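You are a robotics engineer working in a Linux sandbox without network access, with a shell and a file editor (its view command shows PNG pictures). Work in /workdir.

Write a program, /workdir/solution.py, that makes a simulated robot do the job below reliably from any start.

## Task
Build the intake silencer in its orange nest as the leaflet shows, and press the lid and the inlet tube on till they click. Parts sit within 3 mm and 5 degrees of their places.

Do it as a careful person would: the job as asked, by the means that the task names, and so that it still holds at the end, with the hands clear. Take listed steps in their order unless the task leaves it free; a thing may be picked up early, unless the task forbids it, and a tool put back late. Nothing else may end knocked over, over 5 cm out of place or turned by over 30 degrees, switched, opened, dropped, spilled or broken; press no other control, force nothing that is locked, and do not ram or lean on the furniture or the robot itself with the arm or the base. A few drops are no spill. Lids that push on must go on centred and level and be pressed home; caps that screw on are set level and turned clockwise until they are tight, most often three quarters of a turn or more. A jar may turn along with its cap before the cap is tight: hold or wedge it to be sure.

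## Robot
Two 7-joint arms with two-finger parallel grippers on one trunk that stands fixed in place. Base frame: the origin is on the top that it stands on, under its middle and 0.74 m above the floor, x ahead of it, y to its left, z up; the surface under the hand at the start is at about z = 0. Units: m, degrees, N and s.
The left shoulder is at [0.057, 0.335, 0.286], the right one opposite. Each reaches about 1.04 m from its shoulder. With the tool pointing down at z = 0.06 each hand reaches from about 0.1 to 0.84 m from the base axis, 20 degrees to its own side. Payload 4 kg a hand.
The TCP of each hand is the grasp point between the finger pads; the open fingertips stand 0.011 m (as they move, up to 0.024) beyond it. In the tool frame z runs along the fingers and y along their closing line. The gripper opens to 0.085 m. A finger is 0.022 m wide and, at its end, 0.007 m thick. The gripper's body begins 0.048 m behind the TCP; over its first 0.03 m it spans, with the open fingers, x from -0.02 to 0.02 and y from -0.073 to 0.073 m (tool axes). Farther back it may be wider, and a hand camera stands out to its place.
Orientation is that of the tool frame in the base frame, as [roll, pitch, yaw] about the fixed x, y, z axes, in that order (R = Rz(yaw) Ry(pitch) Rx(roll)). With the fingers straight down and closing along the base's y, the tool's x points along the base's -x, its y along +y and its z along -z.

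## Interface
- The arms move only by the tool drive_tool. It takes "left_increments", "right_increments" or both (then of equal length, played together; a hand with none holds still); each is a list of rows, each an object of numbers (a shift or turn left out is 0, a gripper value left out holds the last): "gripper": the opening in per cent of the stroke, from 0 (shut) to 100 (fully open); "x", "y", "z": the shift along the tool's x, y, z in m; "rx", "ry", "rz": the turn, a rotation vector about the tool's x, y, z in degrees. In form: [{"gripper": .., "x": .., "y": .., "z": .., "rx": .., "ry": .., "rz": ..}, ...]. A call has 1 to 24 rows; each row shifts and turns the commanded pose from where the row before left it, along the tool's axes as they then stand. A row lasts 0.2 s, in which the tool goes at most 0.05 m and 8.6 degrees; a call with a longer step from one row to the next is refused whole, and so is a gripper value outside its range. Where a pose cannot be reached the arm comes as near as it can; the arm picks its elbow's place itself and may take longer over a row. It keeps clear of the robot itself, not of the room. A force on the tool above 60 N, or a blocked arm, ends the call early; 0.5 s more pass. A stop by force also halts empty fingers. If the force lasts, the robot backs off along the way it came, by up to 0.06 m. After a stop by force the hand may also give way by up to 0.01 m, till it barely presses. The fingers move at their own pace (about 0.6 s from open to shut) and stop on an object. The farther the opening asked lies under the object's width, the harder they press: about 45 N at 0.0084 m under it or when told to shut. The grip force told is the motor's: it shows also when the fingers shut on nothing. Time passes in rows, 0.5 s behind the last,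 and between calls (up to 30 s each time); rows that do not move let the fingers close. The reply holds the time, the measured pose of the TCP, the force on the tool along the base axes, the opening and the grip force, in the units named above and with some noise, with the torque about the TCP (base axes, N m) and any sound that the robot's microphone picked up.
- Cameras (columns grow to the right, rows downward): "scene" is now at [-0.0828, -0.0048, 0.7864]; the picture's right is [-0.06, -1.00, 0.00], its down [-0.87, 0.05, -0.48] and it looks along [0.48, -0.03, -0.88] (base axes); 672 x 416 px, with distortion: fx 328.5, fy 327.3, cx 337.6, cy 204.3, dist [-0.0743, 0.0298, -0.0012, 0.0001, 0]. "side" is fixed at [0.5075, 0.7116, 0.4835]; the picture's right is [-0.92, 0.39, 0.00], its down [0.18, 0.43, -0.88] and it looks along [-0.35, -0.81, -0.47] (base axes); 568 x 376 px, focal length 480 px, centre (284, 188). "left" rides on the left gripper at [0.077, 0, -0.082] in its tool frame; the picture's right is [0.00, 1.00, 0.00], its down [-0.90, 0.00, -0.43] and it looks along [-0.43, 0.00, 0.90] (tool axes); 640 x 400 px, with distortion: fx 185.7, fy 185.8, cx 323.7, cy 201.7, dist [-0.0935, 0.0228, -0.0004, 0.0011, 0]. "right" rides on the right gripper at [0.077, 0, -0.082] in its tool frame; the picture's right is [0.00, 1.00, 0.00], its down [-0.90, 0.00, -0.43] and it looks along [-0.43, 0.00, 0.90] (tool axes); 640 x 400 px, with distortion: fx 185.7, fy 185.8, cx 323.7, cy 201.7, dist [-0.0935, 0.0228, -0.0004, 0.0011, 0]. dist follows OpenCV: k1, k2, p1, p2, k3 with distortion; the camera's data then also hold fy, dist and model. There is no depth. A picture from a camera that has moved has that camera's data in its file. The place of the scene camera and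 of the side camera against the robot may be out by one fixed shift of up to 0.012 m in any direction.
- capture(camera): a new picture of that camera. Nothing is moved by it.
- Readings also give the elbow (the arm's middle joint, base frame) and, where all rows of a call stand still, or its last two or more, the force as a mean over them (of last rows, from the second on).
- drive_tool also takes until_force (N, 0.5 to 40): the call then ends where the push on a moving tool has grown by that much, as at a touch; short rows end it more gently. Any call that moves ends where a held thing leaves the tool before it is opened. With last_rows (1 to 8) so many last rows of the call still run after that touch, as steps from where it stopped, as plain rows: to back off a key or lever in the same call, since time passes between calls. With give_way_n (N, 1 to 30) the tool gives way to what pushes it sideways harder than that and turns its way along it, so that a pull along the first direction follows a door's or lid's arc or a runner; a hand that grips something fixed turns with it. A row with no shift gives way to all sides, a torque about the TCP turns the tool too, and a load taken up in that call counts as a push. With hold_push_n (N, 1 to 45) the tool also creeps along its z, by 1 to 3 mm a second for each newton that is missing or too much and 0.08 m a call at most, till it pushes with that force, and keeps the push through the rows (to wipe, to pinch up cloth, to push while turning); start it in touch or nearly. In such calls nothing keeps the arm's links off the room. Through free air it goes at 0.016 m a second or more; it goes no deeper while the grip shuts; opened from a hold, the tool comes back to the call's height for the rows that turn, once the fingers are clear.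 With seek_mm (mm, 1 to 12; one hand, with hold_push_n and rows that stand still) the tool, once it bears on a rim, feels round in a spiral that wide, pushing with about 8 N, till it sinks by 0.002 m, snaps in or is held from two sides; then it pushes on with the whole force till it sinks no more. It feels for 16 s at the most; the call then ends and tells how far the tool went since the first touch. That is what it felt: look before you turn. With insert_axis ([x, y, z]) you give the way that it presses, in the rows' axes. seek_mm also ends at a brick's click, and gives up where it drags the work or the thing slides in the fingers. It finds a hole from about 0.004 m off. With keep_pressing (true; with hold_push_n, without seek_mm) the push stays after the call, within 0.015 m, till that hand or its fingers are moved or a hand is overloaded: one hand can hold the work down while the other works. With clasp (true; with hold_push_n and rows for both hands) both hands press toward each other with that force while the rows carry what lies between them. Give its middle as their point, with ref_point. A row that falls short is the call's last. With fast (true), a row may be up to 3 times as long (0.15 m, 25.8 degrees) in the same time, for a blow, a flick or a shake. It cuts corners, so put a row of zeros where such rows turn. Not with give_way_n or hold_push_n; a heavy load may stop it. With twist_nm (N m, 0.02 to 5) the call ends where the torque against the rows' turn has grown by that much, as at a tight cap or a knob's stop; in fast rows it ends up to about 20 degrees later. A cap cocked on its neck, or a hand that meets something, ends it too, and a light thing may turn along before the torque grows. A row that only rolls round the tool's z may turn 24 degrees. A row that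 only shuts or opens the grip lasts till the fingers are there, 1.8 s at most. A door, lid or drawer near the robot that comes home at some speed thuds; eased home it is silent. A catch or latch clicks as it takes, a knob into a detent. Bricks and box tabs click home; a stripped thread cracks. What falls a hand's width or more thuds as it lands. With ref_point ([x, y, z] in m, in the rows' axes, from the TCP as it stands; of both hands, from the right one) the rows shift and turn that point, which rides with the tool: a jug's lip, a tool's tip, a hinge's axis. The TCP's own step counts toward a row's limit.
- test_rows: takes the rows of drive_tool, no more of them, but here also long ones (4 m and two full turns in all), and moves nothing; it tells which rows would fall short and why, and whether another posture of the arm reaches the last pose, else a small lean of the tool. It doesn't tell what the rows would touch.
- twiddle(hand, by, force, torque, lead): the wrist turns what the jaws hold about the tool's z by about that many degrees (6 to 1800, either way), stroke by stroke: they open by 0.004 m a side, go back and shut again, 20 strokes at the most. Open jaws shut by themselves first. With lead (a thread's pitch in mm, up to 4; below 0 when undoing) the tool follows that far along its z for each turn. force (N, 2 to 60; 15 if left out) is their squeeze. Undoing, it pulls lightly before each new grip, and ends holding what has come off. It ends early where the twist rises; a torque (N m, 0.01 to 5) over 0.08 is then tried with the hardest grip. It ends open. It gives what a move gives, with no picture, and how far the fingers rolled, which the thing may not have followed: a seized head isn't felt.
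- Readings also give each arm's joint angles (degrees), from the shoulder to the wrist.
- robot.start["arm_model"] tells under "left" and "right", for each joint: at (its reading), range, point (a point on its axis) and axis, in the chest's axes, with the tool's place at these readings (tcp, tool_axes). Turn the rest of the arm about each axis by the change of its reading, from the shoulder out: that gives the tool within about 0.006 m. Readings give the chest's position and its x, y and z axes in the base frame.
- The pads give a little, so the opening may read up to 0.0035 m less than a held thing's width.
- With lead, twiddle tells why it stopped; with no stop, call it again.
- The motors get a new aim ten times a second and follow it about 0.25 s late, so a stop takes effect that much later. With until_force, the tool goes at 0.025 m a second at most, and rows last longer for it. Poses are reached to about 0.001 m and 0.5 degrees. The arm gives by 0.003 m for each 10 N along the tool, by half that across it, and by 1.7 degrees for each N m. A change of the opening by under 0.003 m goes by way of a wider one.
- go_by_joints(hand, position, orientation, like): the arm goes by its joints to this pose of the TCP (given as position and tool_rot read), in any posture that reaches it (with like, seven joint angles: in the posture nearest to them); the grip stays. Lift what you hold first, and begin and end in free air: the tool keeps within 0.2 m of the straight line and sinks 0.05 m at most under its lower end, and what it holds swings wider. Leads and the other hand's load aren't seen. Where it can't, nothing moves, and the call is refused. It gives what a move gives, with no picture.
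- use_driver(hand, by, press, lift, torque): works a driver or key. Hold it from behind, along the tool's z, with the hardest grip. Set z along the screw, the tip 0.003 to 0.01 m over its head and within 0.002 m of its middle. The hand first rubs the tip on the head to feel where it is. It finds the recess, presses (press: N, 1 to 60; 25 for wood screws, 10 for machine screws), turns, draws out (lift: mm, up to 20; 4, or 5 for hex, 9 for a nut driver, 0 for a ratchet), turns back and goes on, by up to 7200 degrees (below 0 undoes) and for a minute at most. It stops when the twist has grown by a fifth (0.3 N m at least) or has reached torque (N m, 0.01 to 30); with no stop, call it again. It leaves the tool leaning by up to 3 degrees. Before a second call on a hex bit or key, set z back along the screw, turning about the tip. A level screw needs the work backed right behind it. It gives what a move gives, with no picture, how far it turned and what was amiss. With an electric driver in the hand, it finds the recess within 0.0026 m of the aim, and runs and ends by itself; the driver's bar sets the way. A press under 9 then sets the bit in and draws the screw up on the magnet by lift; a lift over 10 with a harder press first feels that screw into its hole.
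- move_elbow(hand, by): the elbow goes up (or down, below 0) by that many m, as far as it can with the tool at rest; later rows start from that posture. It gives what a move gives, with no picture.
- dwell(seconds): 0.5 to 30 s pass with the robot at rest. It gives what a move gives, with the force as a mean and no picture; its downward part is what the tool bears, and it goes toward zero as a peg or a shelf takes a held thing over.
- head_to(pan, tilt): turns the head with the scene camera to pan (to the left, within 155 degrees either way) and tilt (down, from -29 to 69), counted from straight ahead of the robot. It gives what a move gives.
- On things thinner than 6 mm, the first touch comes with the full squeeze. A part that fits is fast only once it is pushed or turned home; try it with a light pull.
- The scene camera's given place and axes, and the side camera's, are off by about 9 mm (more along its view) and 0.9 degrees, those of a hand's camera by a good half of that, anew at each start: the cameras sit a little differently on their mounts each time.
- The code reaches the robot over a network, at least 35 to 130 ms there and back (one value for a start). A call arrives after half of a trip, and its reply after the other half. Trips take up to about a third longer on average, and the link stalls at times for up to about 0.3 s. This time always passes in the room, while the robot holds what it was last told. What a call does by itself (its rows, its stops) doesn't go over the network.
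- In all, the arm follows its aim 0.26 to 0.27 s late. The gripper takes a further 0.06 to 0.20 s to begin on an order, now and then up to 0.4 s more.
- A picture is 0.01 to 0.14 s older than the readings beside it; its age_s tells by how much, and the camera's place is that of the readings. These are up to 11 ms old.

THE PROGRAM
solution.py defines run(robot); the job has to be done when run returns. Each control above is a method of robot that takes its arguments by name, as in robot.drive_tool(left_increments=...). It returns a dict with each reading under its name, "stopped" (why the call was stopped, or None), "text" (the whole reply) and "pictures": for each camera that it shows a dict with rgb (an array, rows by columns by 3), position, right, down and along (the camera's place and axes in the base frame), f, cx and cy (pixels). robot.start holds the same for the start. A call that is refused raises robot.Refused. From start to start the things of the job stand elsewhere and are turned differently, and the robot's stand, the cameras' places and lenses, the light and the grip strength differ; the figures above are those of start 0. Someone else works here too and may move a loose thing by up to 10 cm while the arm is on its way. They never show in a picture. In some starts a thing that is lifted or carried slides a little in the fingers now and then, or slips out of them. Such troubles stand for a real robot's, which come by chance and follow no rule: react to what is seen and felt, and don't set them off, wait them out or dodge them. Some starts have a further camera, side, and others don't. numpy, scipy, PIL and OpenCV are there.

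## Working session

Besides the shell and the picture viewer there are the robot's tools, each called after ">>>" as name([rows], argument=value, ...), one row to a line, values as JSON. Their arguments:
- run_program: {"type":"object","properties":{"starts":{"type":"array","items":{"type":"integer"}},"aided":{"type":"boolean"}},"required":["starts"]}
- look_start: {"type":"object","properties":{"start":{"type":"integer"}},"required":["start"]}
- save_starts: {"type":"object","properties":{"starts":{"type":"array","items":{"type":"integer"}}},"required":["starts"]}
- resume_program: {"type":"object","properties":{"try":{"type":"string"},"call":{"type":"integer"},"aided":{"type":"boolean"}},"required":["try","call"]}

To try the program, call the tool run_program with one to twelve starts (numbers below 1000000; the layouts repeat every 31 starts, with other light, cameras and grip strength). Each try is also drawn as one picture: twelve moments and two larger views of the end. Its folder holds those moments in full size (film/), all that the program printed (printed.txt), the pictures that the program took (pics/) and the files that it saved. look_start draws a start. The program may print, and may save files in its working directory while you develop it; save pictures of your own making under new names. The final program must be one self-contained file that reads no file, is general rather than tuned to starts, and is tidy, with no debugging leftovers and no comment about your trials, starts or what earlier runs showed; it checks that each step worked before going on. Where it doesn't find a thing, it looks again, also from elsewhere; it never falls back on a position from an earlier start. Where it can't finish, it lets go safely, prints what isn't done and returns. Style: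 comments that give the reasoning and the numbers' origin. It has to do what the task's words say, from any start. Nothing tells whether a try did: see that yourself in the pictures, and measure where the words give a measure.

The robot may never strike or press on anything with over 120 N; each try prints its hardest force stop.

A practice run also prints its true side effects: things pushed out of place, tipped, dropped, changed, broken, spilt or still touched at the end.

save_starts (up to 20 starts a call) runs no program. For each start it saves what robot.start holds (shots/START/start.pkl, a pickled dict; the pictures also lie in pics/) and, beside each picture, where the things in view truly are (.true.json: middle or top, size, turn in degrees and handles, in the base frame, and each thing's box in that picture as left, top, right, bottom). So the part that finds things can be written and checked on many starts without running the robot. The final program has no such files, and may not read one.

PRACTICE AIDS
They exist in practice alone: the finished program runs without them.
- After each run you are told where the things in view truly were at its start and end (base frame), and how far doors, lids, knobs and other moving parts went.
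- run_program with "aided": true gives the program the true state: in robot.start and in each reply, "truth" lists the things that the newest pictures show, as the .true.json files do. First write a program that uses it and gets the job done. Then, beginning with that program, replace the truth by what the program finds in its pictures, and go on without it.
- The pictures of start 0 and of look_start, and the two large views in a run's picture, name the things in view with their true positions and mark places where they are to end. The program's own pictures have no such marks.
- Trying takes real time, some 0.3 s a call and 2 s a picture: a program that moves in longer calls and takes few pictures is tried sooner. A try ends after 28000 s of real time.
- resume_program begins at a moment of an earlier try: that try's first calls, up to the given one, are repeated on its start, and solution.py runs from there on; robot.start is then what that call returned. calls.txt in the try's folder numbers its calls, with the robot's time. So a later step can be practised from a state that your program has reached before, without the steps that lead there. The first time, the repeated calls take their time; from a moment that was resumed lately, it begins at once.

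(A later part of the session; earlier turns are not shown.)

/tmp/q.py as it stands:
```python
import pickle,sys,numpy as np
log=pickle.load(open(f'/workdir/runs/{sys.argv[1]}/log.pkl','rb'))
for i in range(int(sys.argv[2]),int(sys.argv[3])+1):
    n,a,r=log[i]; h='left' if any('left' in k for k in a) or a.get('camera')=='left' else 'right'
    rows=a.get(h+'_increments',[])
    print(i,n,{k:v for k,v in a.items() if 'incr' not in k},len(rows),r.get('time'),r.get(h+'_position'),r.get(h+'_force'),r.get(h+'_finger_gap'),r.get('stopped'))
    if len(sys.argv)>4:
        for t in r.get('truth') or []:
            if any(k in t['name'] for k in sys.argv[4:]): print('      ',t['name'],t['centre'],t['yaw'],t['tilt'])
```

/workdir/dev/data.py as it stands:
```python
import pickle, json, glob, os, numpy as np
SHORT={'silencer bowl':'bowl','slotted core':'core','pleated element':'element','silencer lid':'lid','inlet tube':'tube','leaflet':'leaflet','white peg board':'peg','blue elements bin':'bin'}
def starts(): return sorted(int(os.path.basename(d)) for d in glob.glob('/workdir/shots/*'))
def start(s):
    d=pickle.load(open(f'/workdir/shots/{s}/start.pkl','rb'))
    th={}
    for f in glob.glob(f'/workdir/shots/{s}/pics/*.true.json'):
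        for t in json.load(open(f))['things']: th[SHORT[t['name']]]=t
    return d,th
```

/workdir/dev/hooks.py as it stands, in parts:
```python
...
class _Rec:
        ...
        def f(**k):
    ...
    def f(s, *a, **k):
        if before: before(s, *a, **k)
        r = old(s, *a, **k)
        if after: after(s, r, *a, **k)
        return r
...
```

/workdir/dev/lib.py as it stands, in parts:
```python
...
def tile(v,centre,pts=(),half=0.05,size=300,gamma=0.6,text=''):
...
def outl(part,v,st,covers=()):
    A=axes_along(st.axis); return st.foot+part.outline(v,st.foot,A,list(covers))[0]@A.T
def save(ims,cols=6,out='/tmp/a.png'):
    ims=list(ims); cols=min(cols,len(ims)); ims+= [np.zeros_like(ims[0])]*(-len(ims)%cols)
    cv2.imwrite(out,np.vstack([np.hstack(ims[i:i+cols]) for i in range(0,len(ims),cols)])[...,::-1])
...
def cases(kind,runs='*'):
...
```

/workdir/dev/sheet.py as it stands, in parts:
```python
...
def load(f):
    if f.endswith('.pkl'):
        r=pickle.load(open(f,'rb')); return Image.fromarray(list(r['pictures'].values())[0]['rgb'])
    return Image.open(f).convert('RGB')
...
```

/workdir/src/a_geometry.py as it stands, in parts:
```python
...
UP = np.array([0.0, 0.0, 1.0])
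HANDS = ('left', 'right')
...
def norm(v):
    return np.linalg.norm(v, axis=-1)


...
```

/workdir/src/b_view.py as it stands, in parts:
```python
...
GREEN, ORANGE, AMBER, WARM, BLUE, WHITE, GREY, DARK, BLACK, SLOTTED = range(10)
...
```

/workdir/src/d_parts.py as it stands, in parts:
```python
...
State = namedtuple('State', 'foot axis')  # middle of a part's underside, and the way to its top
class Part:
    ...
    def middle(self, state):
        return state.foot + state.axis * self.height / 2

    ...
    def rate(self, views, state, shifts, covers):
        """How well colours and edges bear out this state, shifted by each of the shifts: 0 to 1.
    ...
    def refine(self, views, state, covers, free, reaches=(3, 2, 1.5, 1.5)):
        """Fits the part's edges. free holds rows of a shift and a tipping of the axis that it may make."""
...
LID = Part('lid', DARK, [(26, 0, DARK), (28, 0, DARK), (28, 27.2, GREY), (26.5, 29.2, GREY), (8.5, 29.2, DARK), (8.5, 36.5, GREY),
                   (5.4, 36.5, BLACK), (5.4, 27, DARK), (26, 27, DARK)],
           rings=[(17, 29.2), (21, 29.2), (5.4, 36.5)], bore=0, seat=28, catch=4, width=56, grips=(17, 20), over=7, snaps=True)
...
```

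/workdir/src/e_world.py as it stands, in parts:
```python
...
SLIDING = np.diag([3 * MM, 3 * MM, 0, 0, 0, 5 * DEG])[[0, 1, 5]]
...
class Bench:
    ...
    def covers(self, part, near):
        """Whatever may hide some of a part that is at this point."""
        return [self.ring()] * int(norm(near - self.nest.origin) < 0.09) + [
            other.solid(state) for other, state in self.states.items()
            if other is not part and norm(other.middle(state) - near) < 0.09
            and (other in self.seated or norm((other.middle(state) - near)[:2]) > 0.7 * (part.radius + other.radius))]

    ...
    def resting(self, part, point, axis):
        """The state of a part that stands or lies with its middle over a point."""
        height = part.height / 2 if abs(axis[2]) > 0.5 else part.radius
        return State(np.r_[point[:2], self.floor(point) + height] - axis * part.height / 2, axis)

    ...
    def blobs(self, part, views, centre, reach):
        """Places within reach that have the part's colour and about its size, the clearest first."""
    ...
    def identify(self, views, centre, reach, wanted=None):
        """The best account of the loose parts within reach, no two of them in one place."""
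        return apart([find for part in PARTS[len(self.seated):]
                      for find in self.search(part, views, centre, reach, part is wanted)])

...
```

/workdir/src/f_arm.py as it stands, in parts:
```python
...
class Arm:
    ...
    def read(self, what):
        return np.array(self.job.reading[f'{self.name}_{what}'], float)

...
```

```bash
cd /workdir; for s in 54 5 27; do echo "== $s"; grep -E "PICK|DROPPED|trouble|hover" runs/015_start$s/printed.txt | cut -c1-140 | tail -n +3| head -24; done
```

```text
== 54
trouble: stopped in row 16 (left hand): the held thing left the tool
#96 PICK left bowl at [331.0, 135.0, 16.0] tilt 11 err [0.0, 0.8, -1.7] t12 yaw/lean [-98.0, -10.0] direct 20.0
#98 hover s0.83 [0.2, -0.5, 0.0]
#108 DROPPED bowl off 23.8 now [10.0, -21.0, 31.0] tilt 0
trouble: forced drop
#117 PICK left bowl at [328.0, 28.0, 22.0] tilt 0 err [-2.4, -0.7, -8.8] t0 yaw/lean [150.0, 0.0] direct 20.0
#119 hover s0.63 [-0.9, 1.6, 0.0]
trouble: the bowl stopped short of its seat
#166 PICK left bowl at [321.0, 187.0, 12.0] tilt 0 err [-0.4, 0.3, -0.7] t0 yaw/lean [-165.0, 0.0] direct 20.0
#168 hover s0.76 [-0.3, -0.3, 0.0]
#195 PICK left core at [478.0, -129.0, 8.0] tilt 90 err [-0.1, 0.7, 0.0] t90 yaw/lean [81.0, 0.0] RELAY 20.0
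#197 hover s0.86 [-0.0, -0.2, 0.0]
#219 PICK left core at [498.0, -126.0, 8.0] tilt 90 err [-0.4, 0.3, 0.0] t90 yaw/lean [-90.0, 0.0] RELAY 20.0
#221 hover s0.79 [-0.1, -0.1, 0.0]
#242 PICK left core at [499.0, -127.0, 8.0] tilt 90 err [-0.5, 0.3, 0.0] t90 yaw/lean [270.0, 0.0] RELAY 20.0
#244 hover s0.79 [0.3, -0.2, 0.0]
#262 PICK left core at [495.0, -127.0, 9.0] tilt 84 err [-0.7, 1.0, 0.6] t90 yaw/lean [88.0, -10.0] RELAY 20.0
#264 hover s0.69 [0.2, -1.2, 0.0]
#286 PICK left core at [498.0, -127.0, 8.0] tilt 90 err [0.5, 0.2, 0.0] t90 yaw/lean [-90.0, 0.0] RELAY 20.0
#288 hover s0.81 [-0.5, -0.1, 0.0]
#306 PICK left core at [506.0, -126.0, 8.0] tilt 90 err [-0.2, 0.6, 0.0] t90 yaw/lean [-269.0, 0.0] RELAY 20.0
#309 hover s0.79 [0.1, -0.7, 0.0]
#331 PICK left core at [497.0, -127.0, 8.0] tilt 90 err [-0.0, 0.3, 0.0] t90 yaw/lean [-90.0, 0.0] RELAY 20.0
#333 hover s0.83 [0.0, -0.1, 0.0]
== 5
#72 PICK left core at [459.0, -144.0, 18.0] tilt 0 err [0.7, 0.3, 0.0] t0 yaw/lean [-225.0, 0.0] direct 20.0
#74 hover s0.81 [0.0, -0.3, 0.0]
#96 PICK left element at [330.0, 260.0, 15.0] tilt 0 err [0.8, 0.1, -0.8] t0 yaw/lean [120.0, 0.0] direct 20.0
#98 hover s0.87 [-0.4, 0.2, 0.0]
#108 DROPPED element off 21.6 now [-87.0, -9.0, 16.0] tilt 180
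trouble: forced drop
#123 PICK left element at [234.0, 91.0, 15.0] tilt 0 err [-0.0, 0.1, -0.8] t180 yaw/lean [90.0, 0.0] direct 20.0
#125 hover s0.79 [0.4, 0.2, 0.0]
#148 PICK left lid at [193.0, -41.0, 18.0] tilt 0 err [0.3, -0.3, -0.8] t0 yaw/lean [135.0, 0.0] direct 20.0
#150 hover s0.66 [0.2, 0.4, 0.0]
#160 DROPPED lid off 17.9 now [-83.0, -54.0, 19.0] tilt 176
trouble: forced drop
trouble: no way for the left arm
trouble: no way for the right arm
trouble: no way for the left arm
trouble: no way for the right arm
== 27
#58 DROPPED bowl off 17.6 now [-17.0, -2.0, 31.0] tilt 0
trouble: forced drop
#67 PICK left bowl at [304.0, 51.0, 29.0] tilt 2 err [-0.0, 2.3, -2.2] t0 yaw/lean [30.0, 0.0] direct 20.0
#69 hover s0.78 [1.3, -0.9, 0.0]
#91 PICK left core at [387.0, -60.0, 18.0] tilt 0 err [0.8, 0.4, 0.0] t0 yaw/lean [60.0, 0.0] direct 20.0
#93 hover s0.89 [-0.2, 0.1, 0.0]
#123 PICK right element at [219.0, 88.0, 15.0] tilt 0 err [-0.4, -1.0, -0.8] t0 yaw/lean [-135.0, 0.0] direct 20.0
#125 hover s0.85 [0.2, -0.3, 0.0]
#148 PICK right lid at [450.0, 77.0, 18.0] tilt 0 err [-0.0, -0.4, -0.8] t0 yaw/lean [225.0, 0.0] direct 20.0
#150 hover s0.75 [0.1, -0.1, 0.0]
#160 DROPPED lid off 17.8 now [92.0, 26.0, 19.0] tilt 180
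trouble: forced drop
#179 PICK right lid at [412.0, 75.0, 18.0] tilt 180 err [0.1, -0.6, -0.8] t180 yaw/lean [-90.0, -10.0] RELAY 20.0
#181 hover s0.67 [0.4, 0.0, 0.0]
#197 PICK right lid at [212.0, 240.0, 28.0] tilt 90 err [-0.3, -0.2, 0.0] t90 yaw/lean [-211.0, 0.0] RELAY 20.0
#199 hover s0.74 [-0.2, 0.1, 0.0]
#214 PICK right lid at [225.0, 213.0, 27.0] tilt 87 err [-0.6, -0.6, -1.1] t90 yaw/lean [30.0, -45.0] direct 20.0
#217 hover s0.75 [1.4, 1.0, 0.0]
trouble: stopped in row 8 (right hand): the held thing left the tool
trouble: no way for the right arm
trouble: no way for the left arm
trouble: no way for the left arm
```

```bash
cd /workdir; for s in 18 19 15; do echo "== $s"; grep -A5 "DROPPED" runs/015_start$s/printed.txt | tail -6 | cut -c1-330; done; cat > /tmp/v5.py <<'E'
exec(open('/workdir/dev/lib.py').read())
ims=[];seenk=set()
for c,b,vs in cases('close','015_*'):
    w=c['wanted']; t=c['truth'].get(w)
    if not t or norm((t['centre']-c['centre'])[:2])>0.04: continue
    odd=t['tilt']>5 and not (85<t['tilt']<95 and t['centre'][2]<0.01) or (w=='bowl' and t['centre'][2]>0.026)
    k=(c['run'],w,tuple(np.round(np.array(t['centre'])/.01)))
    if odd and k not in seenk:
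        seenk.add(k); print(c['tag'],w,t['centre'],t['tilt'],t['yaw'])
        for v in vs: ims.append(tile(v,np.array(t['centre']),half=0.05,size=220,text=f"{c['tag']} {t['tilt']}",gamma=0.6))
save(ims,8)
E
OMP_NUM_THREADS=1 python3 /tmp/v5.py
```

```text
== 18
#81 DROPPED core off 6.4 now [15.0, -2.0, 37.0] tilt 20
trouble: forced drop
#89 identify core [328.0, 50.0, 15.0] | lid at [450.0, 85.0, 18.0] tilt 0 err [-0.8, 0.3, -0.8] t0 s0.80; core at [339.0, 47.0, 32.0] tilt 0 err [4.2, -1.5, -5.0] t20 s0.54
#92 head lid at [446.0, 86.0, 18.0] tilt 0 err [-4.8, 1.2, -0.8] t0 s0.80; tube at [486.0, 6.0, 23.0] tilt 0 err [-1.8, 1.2, 0.0] t0 s0.76; element at [472.0, 168.0, 15.0] tilt 0 err [-5.8, 0.2, -0.8] t0 s0.74; core at [28.0, 310.0, 18.0] tilt 0 err [-306.8, 262.2, -19.0] t20 s0.51
#98 identify core [28.0, 310.0, 18.0] | core at [17.0, 340.0, 8.0] tilt 90 err [-318.4, 291.6, -29.0] t20 s0.33
trouble: no way for the right arm
== 19
#82 DROPPED core off 9.1 now [-7.0, -3.0, 30.0] tilt 41
trouble: forced drop
#90 identify core [313.0, 46.0, 15.0] | core at [305.0, 44.0, 24.0] tilt 3 err [-8.2, -2.5, -5.5] t41 s0.50
#93 head element at [230.0, 186.0, 15.0] tilt 0 err [-0.8, -1.2, -0.8] t0 s0.84; lid at [444.0, 102.0, 18.0] tilt 0 err [-1.8, -1.2, -0.8] t0 s0.83; tube at [486.0, -158.0, 23.0] tilt 0 err [0.2, -0.2, 0.0] t0 s0.82; core at [306.0, 42.0, 32.0] tilt 0 err [-6.8, -5.0, 2.0] t41 s0.44
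#100 identify core [16.0, 304.0, 18.0] | core at [14.0, 332.0, 18.0] tilt 0 err [-299.5, 284.7, -12.0] t41 s0.32
#106 identify core [22.0, 384.0, 18.0] | core at [21.0, 351.0, 18.0] tilt 0 err [-292.1, 303.6, -12.0] t41 s0.34
== 15
#157 DROPPED lid off 7.7 now [10.0, -4.0, 52.0] tilt 21
trouble: forced drop
#165 identify lid [276.0, 96.0, 15.0] | lid at [278.0, 97.0, 43.0] tilt 168 err [-0.7, 1.1, -9.1] t21 s0.51
#168 head tube at [105.0, 156.0, 23.0] tilt 0 err [-2.5, 0.3, 0.0] t0 s0.81; lid at [281.0, 98.0, 46.0] tilt 0 err [2.5, 2.3, -5.7] t21 s0.72
#176 identify lid [73.0, 296.0, 18.0] | tube at [106.0, 157.0, 23.0] tilt 0 err [-2.1, 0.6, 0.0] t0 s0.73; lid at [83.0, 321.0, 28.0] tilt 90 err [-195.9, 225.1, -24.0] t21 s0.29
trouble: no way for the left arm
015:10#113 core [0.315, -0.087, 0.036] 20 -24.0
015:15#119 element [0.183, 0.082, 0.016] 180 -57.0
015:15#165 lid [0.279, 0.096, 0.052] 21 -170.0
015:18#89 core [0.335, 0.048, 0.037] 20 -10.0
015:19#90 core [0.313, 0.047, 0.03] 41 -35.0
015:20#89 core [0.326, -0.006, 0.03] 40 85.0
015:21#92 core [0.314, -0.056, 0.03] 41 60.0
015:22#152 element [0.383, -0.112, 0.021] 162 128.0
015:27#66 bowl [0.304, 0.049, 0.031] 0 -159.0
015:27#178 lid [0.412, 0.076, 0.019] 180 178.0
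015:27#196 lid [0.212, 0.24, 0.028] 90 -120.0
015:27#213 lid [0.226, 0.214, 0.028] 90 -60.0
015:27#229 lid [0.2, 0.203, 0.019] 180 -29.0
015:33#90 core [0.549, 0.03, 0.027] 90 -10.0
015:5#122 element [0.234, 0.091, 0.016] 180 116.0
015:5#310 lid [0.238, 0.046, 0.019] 176 -127.0
015:54#95 bowl [0.331, 0.134, 0.018] 12 -148.0
015:54#116 bowl [0.33, 0.029, 0.031] 0 -155.0
015:6#142 element [0.272, 0.051, 0.041] 22 -70.0
```

View /tmp/a.png

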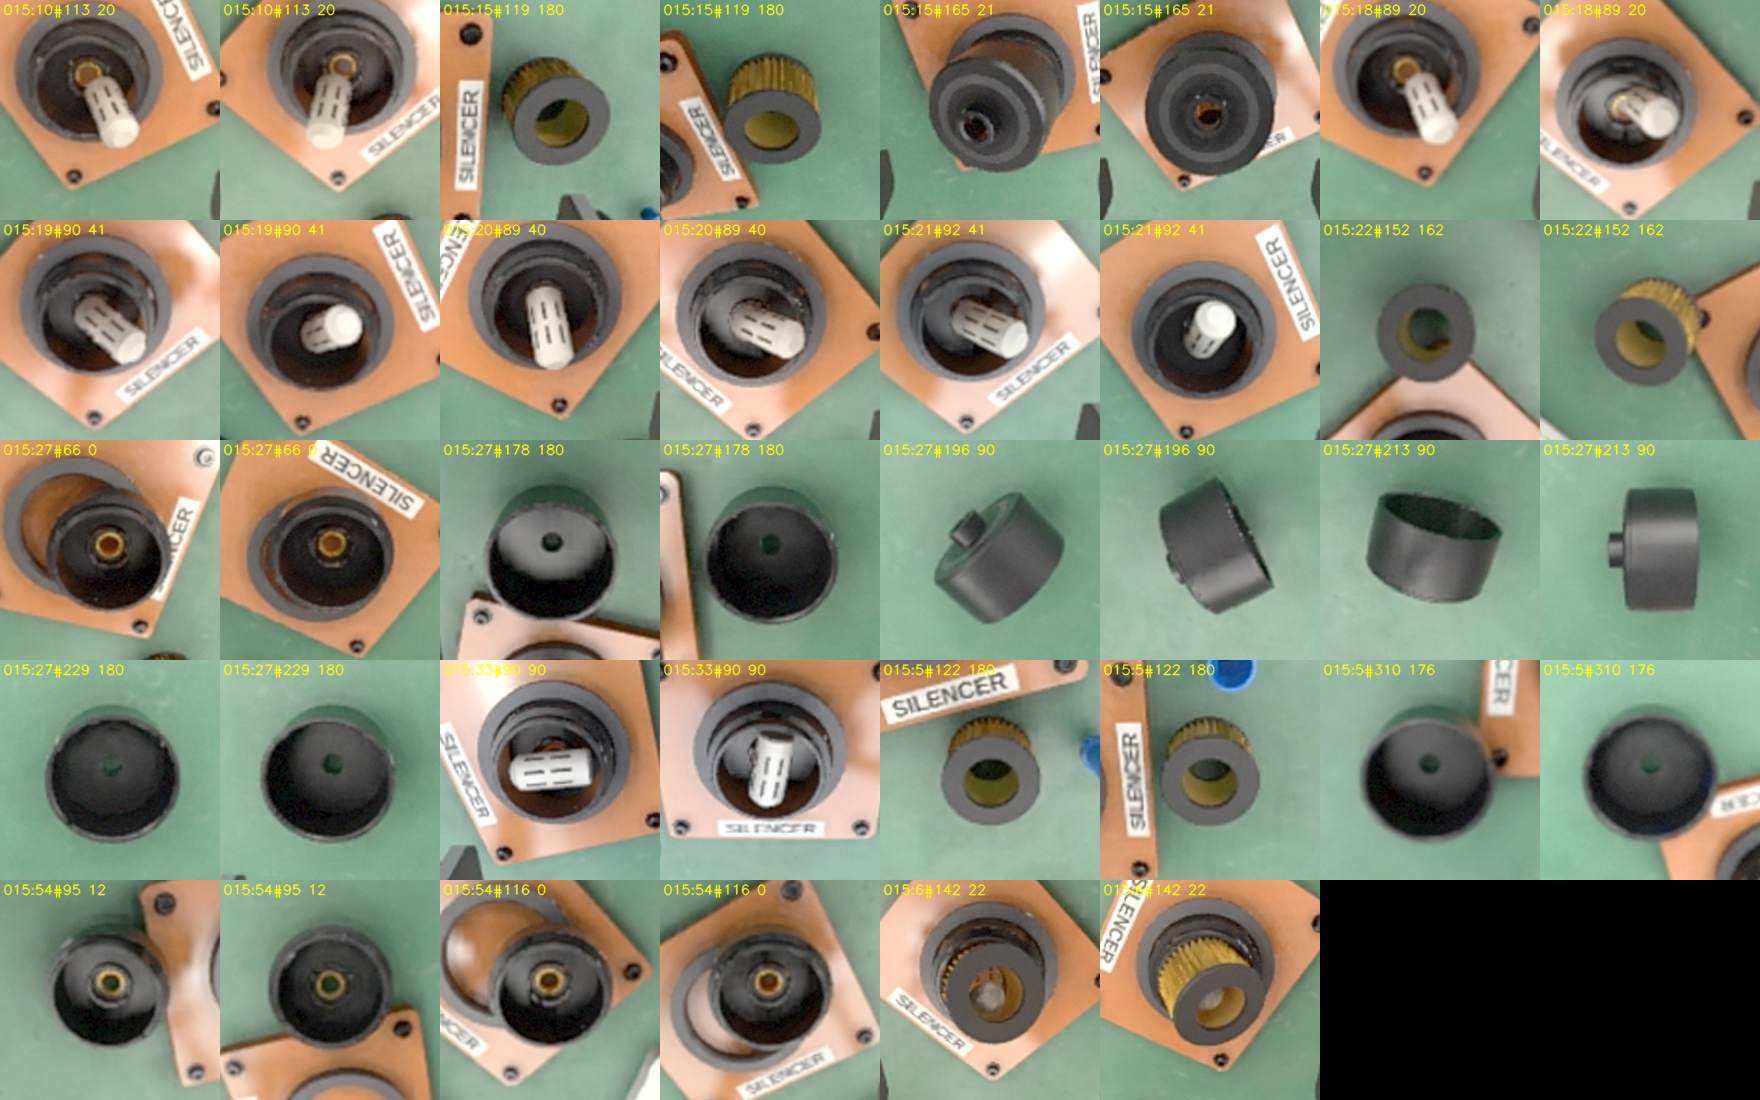

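```bash
cd /workdir; cat dev/mock.py; python3 /tmp/q.py 015_start18 90 104 | cut -c1-200
```

```text
"""Kinematic stand-in for the robot: checks the planner on all layouts with true states."""
from lib import *
B={**pickle.load(open('/workdir/dev/bench2_0.pkl','rb')),**pickle.load(open('/workdir/dev/bench2_1.pkl','rb'))}
class Mock:
    Refused=RuntimeError
    def __init__(s,d): s.start=d; s.r=dict(d); s.n=0; s.rows=0
    def test_rows(s,**k): return {'text':'every row is in reach'}
    def drive_tool(s,**k):
        s.n+=1
        for arm in s.job.arms:
            rows=k.get(arm.name+'_increments')
            if not rows: continue
            p,R,q=arm.position,arm.axes,arm.joints[None]; s.r=dict(s.r); assert len(rows)<=24
            for r in rows:
                d=np.array([r.get(c,0) for c in 'xyz']); w=np.array([r.get(c,0) for c in ('rx','ry','rz')]); assert norm(d)<=.05 and norm(w)<=8.6,(d,w)
                p=p+R@d; R=R@Rotation.from_rotvec(w,degrees=True).as_matrix(); x,y,z=R.T; s.rows+=1
                q,pts,e=arm.follow(q,np.r_[p,np.arctan2(-y[0],y[1]),np.arctan2(x[2],-z[2])][None])
                if 'gripper' in r: s.r[arm.name+'_finger_gap']=r['gripper']*.00085
            s.r[arm.name+'_position']=p; s.r[arm.name+'_tool_rot']=Rotation.from_matrix(R).as_euler('xyz',degrees=True); s.r[arm.name+'_joint angles']=np.degrees(q[0]); s.elbow=pts[0,3]
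        s.r['stopped']=None; s.r['text']=''; return s.r
def true_state(part,t):
    if t['tilt']<20: ax=UP
    else: ax=heading(np.radians(t['yaw']))
    return State(np.array(t['centre'])-ax*part.height/2,ax)
def setup(s):
    d,th=start(s); m=Mock(d); job=m.job=Job(m); b=B[s]
    job.bench=Bench(Spot(*b[0]),Spot(*b[1]),b[2])
    if 'peg' in th: job.bench.board=Spot(np.array(th['peg']['centre'])*[1,1,0],np.radians(th['peg']['yaw']))
    for part in PARTS:
        if part.name in th: job.note(part,true_state(part,th[part.name]))
    return job,m
class FV:
    def __init__(s,arm): s.position=arm.position+arm.axes@arm.camera; s.axes=arm.axes@np.array([[0,1,0],[-.9,0,-.43],[-.43,0,.9]]).T
Arm.picture=lambda a: FV(a)
def play(job,part,may=True):
    msg=''
    for k in range(4):
        st=job.bench.states[part]; job.use(job.ranked_arms(part,st)[0]); arm=job.arm
        v=[job.look(part.middle(st))]; job.look(part.middle(st),v)
        p=job.plan(arm,part,st,may)
        if p is None: return msg+f'{part.name}:NOPLAN'
        arm.travel(p.route,p.width); arm.plumb(p.route.path[-1,2],.02); g=in_hand(part,st,arm.position+np.random.normal(0,.0006,3),arm.axes,p.width!=part.width); job.load=Load(part,g,p.width); job.bench.states.pop(part)
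        msg+=f'{part.name}:{arm.name[0]}{round(arm.pose[4]/DEG)}'+('' if p.direct else 'R')+('n' if p.spare<.01 else '')+('E' if p.width!=part.width else '')+' '
        goal=job.carry(p.direct); arm.plumb(goal[2],.02,goal); job.release()
        if p.direct:
            job.bench.states[part]=job.bench.home(part); pt=job.bench.home(part).foot+part.height*UP
            
            if part.snaps: job.clicked=True; job.push_home(part); job.clicked=False
            job.look_twice(pt,.14); job.bench.seated.append(part)
        if p.direct or not may: return msg
    return msg+'LOOP'
if __name__=='__main__':
  for s in (map(int,sys.argv[1:]) if sys.argv[1:] else range(31)):
    t=time.time(); job,m=setup(s); msg=''
    try:
        for job.arm in job.arms: job.park()
        msg+=str([np.round(a.position[:2],2).tolist() for a in job.arms])
        for arm in job.arms:
            job.use(arm); vs=[]; ys=[]
            for dist in (.24,.15,.22,.14): vs.append(job.look(job.bench.nest.origin+PLATE_TOP*UP,vs[-2:],dist,bool(vs))); ys.append(round(arm.pose[3]/DEG))
            if s%8==0: msg+=f' {ys} '
        if s in (24,25): msg+=play(job,CORE,False)
        for part in PARTS:
            if part in job.bench.states: msg+=play(job,part)
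        job.park()
    except Upset as e: msg+=' UPSET '+str(e)
    print(s,msg,m.n,m.rows,round(time.time()-t),flush=True)
90 test_rows {} 12 None None None None None
91 drive_tool {} 17 171.2 [0.3588, -0.3821, 0.3394] [-0.3, -0.1, -0.4] 0.0852 None
92 capture {'camera': 'scene'} 0 None None None None None
93 test_rows {} 12 None None None None None
94 drive_tool {} 22 183.0 [0.0274, 0.2037, 0.0827] [0.0, -0.1, 0.3] 0.0852 None
95 capture {'camera': 'right'} 0 None None None None None
96 test_rows {} 12 None None None None None
97 drive_tool {} 22 188.8 [-0.0201, 0.2808, 0.1601] [-0.7, -0.1, 0.5] 0.0852 None
98 capture {'camera': 'right'} 0 None None None None None
99 test_rows {} 24 None None None None None
100 test_rows {} 12 None None None None None
101 drive_tool {} 24 205.0 [0.4115, -0.0996, 0.2817] [-0.4, -0.7, -0.1] 0.0852 None
102 drive_tool {} 9 207.4 [0.4089, -0.1034, 0.0822] [0.4, -0.4, 0.2] 0.0852 None
103 capture {'camera': 'right'} 0 None None None None None
104 test_rows {} 12 None None None None None
```

```bash
cd /workdir; grep -A12 "DROPPED" runs/015_start18/printed.txt | tail -7 | cut -c1-200;  python3 /tmp/q.py 015_start18 104 124 | cut -c1-160; python3 /tmp/q.py 015_start19 100 113 | cut -c1-160; cat > /tmp/d1.py <<'E'
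exec(open('/workdir/dev/lib.py').read())
for run in ('015_start18','015_start19','015_start20','015_start15','015_start10'):
    log=pickle.load(open(f'/workdir/runs/{run}/log.pkl','rb'))
    r=[l[2] for l in log if 'left_position' in l[2]][-1]; st=log[0][2]
    print(run)
    for h in HANDS: print(h,r[h+'_position'],r[h+'_tool_rot'],r[h+'_joint angles'],r[h+'_elbow'])
print(np.round(st['arm_model']['left']['range']))
E
python3 /tmp/d1.py
```

```text
trouble: no way for the right arm
#106 identify core [357.0, -107.0, 30.0] | core at [369.0, -97.0, 20.0] tilt 90 err [34.4, -145.2, -17.0] t20 s0.40
#110 head lid at [448.0, 88.0, 18.0] tilt 0 err [-2.8, 3.2, -0.8] t0 s0.80; tube at [486.0, 10.0, 23.0] tilt 0 err [-1.8, 5.2, 0.0] t0 s0.78; element at [472.0, 170.0, 15.0] tilt 0 err [-5.8, 2.2, -0.
trouble: no way for the right arm
#117 identify core [30.0, 312.0, 18.0] | core at [17.0, 310.0, 18.0] tilt 0 err [-318.4, 261.8, -19.0] t20 s0.33
#123 identify core [30.0, 376.0, 18.0] | core at [21.0, 353.0, 18.0] tilt 180 err [-313.7, 305.1, -19.0] t20 s0.41
trouble: no way for the left arm
104 test_rows {} 12 None None None None None
105 drive_tool {} 9 210.2 [0.373, -0.1186, 0.0889] [0.2, -0.2, 0.3] 0.0852 None
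106 capture {'camera': 'right'} 0 None None None None None
107 test_rows {} 12 None None None None None
108 drive_tool {} 20 228.7 [0.3603, -0.3809, 0.3402] [0.3, 0.1, -0.2] 0.0852 None
109 head_to {'pan': 30, 'tilt': 62} 0 230.0 [0.3603, -0.3809, 0.3401] [0.4, 0.1, -0.9] 0.0852 None
110 capture {'camera': 'scene'} 0 None None None None None
111 test_rows {} 12 None None None None None
112 drive_tool {} 24 241.8 [0.1204, 0.1934, 0.1427] [-0.4, -0.4, 0.7] 0.0851 None
113 drive_tool {} 5 243.4 [0.0964, 0.1754, 0.1213] [0.4, 0.1, -0.5] 0.0851 None
114 capture {'camera': 'left'} 0 None None None None None
115 test_rows {} 12 None None None None None
116 drive_tool {} 14 247.5 [-0.032, 0.2349, 0.1427] [0.1, -0.2, 0.0] 0.0851 None
117 capture {'camera': 'left'} 0 None None None None None
118 test_rows {} 12 None None None None None
119 drive_tool {} 12 257.0 [-0.1182, 0.3481, 0.1222] [0.8, 0.0, 0.0] 0.0851 None
120 capture {'camera': 'left'} 0 None None None None None
121 test_rows {} 12 None None None None None
122 drive_tool {} 11 260.2 [-0.0287, 0.4555, 0.1438] [0.1, -1.0, 0.6] 0.0851 None
123 capture {'camera': 'left'} 0 None None None None None
124 drive_tool {'until_force': 20} 5 269.7 [-0.0283, 0.4558, 0.1845] [-1.1, 0.2, -0.2] 0.0851 None
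100 capture {'camera': 'left'} 0 None None None None None
101 test_rows {} 12 None None None None None
102 drive_tool {} 17 203.1 [-0.0466, 0.3842, 0.0802] [-0.3, -0.2, 0.1] 0.085 None
103 capture {'camera': 'left'} 0 None None None None None
104 test_rows {} 12 None None None None None
105 drive_tool {} 9 206.2 [-0.0457, 0.4894, 0.1504] [0.2, -0.4, -0.1] 0.085 None
106 capture {'camera': 'left'} 0 None None None None None
107 test_rows {} 12 None None None None None
108 drive_tool {} 24 218.5 [-0.2523, 0.1747, 0.1369] [-0.3, 0.3, 0.2] 0.085 None
109 drive_tool {} 24 224.0 [-0.1135, -0.207, 0.0881] [0.7, -1.3, 0.0] 0.085 None
110 drive_tool {} 6 225.8 [-0.0711, -0.2612, 0.0809] [0.8, 0.4, 0.0] 0.085 None
111 capture {'camera': 'left'} 0 None None None None None
112 drive_tool {'until_force': 20} 5 229.0 [-0.0708, -0.2623, 0.1215] [-0.7, 0.4, -0.7] 0.085 None
113 drive_tool {'until_force': 20} 5 232.2 [-0.0697, -0.261, 0.1598] [0.1, 0.1, 0.3] 0.085 None
015_start18
left [-0.0283, 0.4558, 0.1845] [179.9, -29.8, -0.1] [150.7, 32.2, -78.1, 129.4, 9.3, 63.7, 122.1] [-0.1258, 0.2142, 0.6439]
right [0.3604, -0.3808, 0.3401] [180.0, -0.3, 30.3] [-86.7, 17.2, -95.4, 99.7, 17.2, 82.1, 19.0] [0.0546, -0.4477, 0.6906]
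015_start19
left [-0.0697, -0.261, 0.1598] [180.0, -29.9, -30.3] [149.1, 65.0, 77.6, 74.8, -38.9, 66.5, -53.8] [-0.2644, 0.1248, 0.4594]
right [0.3625, -0.3781, 0.3398] [180.0, -0.1, 29.9] [-8.9, -0.5, 0.6, 101.0, -0.1, 79.4, 39.4] [0.0566, -0.3372, 0.7072]
015_start20
left [-0.0546, 0.2499, 0.1838] [179.9, -30.1, -14.9] [-134.7, 16.9, 66.5, 133.5, 3.1, 63.8, -143.4] [-0.0357, 0.4132, 0.6864]
right [0.3607, -0.3818, 0.3408] [179.9, 0.1, 0.1] [-26.6, 0.0, -16.5, 100.3, 0.1, 79.8, 10.1] [0.0556, -0.3319, 0.7079]
015_start15
left [-0.1774, 0.0513, 0.1579] [179.9, -0.2, -45.3] [-2.9, -70.2, -70.2, 113.0, -63.9, 99.1, -13.1] [-0.3356, 0.3196, 0.4208]
right [0.3593, -0.376, 0.342] [179.9, 0.1, -30.0] [-113.2, -20.3, -77.2, 99.4, -19.8, 85.6, 8.5] [0.1108, -0.1833, 0.6777]
015_start10
left [0.3604, 0.38, 0.3407] [180.0, -0.2, 0.1] [98.3, -34.9, 66.9, 102.6, 31.9, 92.1, -34.4] [0.1018, 0.5646, 0.6343]
right [-0.0338, -0.4542, 0.1845] [-179.9, -30.0, -0.1] [150.2, 34.2, -79.1, 128.7, 11.0, 64.7, 120.3] [-0.1347, -0.2062, 0.6394]
[[-175.  175.]
 [-126.  126.]
 [-175.  175.]
 [   2.  145.]
 [-175.  175.]
 [-117.  117.]
 [-175.  175.]]
```

```bash
cd /workdir; cat > /tmp/v6.py <<'E'
exec(open('/workdir/dev/lib.py').read())
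ims=[]
for c,b,vs in cases('close','015_*'):
    if c['tag'] not in ('015:27#178','015:27#229','015:5#310','015:27#196','015:27#213'): continue
    t=c['truth']['lid']; 
    if t['tilt']>170: st=b.resting(LID,np.array(t['centre']),-UP); st=State(st.foot*[1,1,0]+UP*LID.height,-UP)
    else: st=b.identify(vs,c['centre'],.13,LID)[LID].state
    cov=b.covers(LID,LID.middle(st)); s2,fit=LID.refine(vs,st,cov,SLIDING)
    print(c['tag'],'fit',round(fit,2),'rate',LID.rate(vs,s2,np.zeros((1,3)),cov).round(2),[(f.part.name,round(f.score,2),np.round(f.state.axis,1)) for f in b.identify(vs,c['centre'],.13,LID).values()], np.round(b.blobs(LID,vs,c['centre'],.13)[:4]-t['centre'],3)[:,:2].tolist())
    for v in vs:
        ims.append(tile(v,np.array(t['centre']),[(outl(LID,v,s2,cov),(255,0,0))],half=0.045,size=300,text=c['tag'],gamma=0.6))
    for v in vs:
        w=copy.copy(v); w.rgb=255*np.stack([v.materials[DARK],v.materials[GREY],v.materials[BLACK]],-1); ims.append(tile(w,np.array(t['centre']),half=0.045,size=300,gamma=1))
save(ims,4)
E
OMP_NUM_THREADS=1 python3 /tmp/v6.py
```

```text
015:27#178 fit 0.75 rate [0.73] [('lid', np.float64(0.66), array([ 0.,  0., -1.]))] [[0.0, -0.002], [-0.086, -0.024]]
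015:27#196 fit 0.67 rate [0.61] [('lid', np.float64(0.64), array([-0.9,  0.5,  0. ]))] [[0.002, -0.004]]
015:27#213 fit 0.74 rate [0.69] [('lid', np.float64(0.64), array([-0.9, -0.5,  0. ]))] [[0.002, -0.001]]
015:27#229 fit 0.74 rate [0.75] [('lid', np.float64(0.49), array([-0.1, -0. , -1. ]))] [[0.004, -0.0]]
015:5#310 fit 0.49 rate [0.72] [('lid', np.float64(0.35), array([ 1., -0.,  0.]))] [[0.0, -0.003], [0.068, 0.055]]
```

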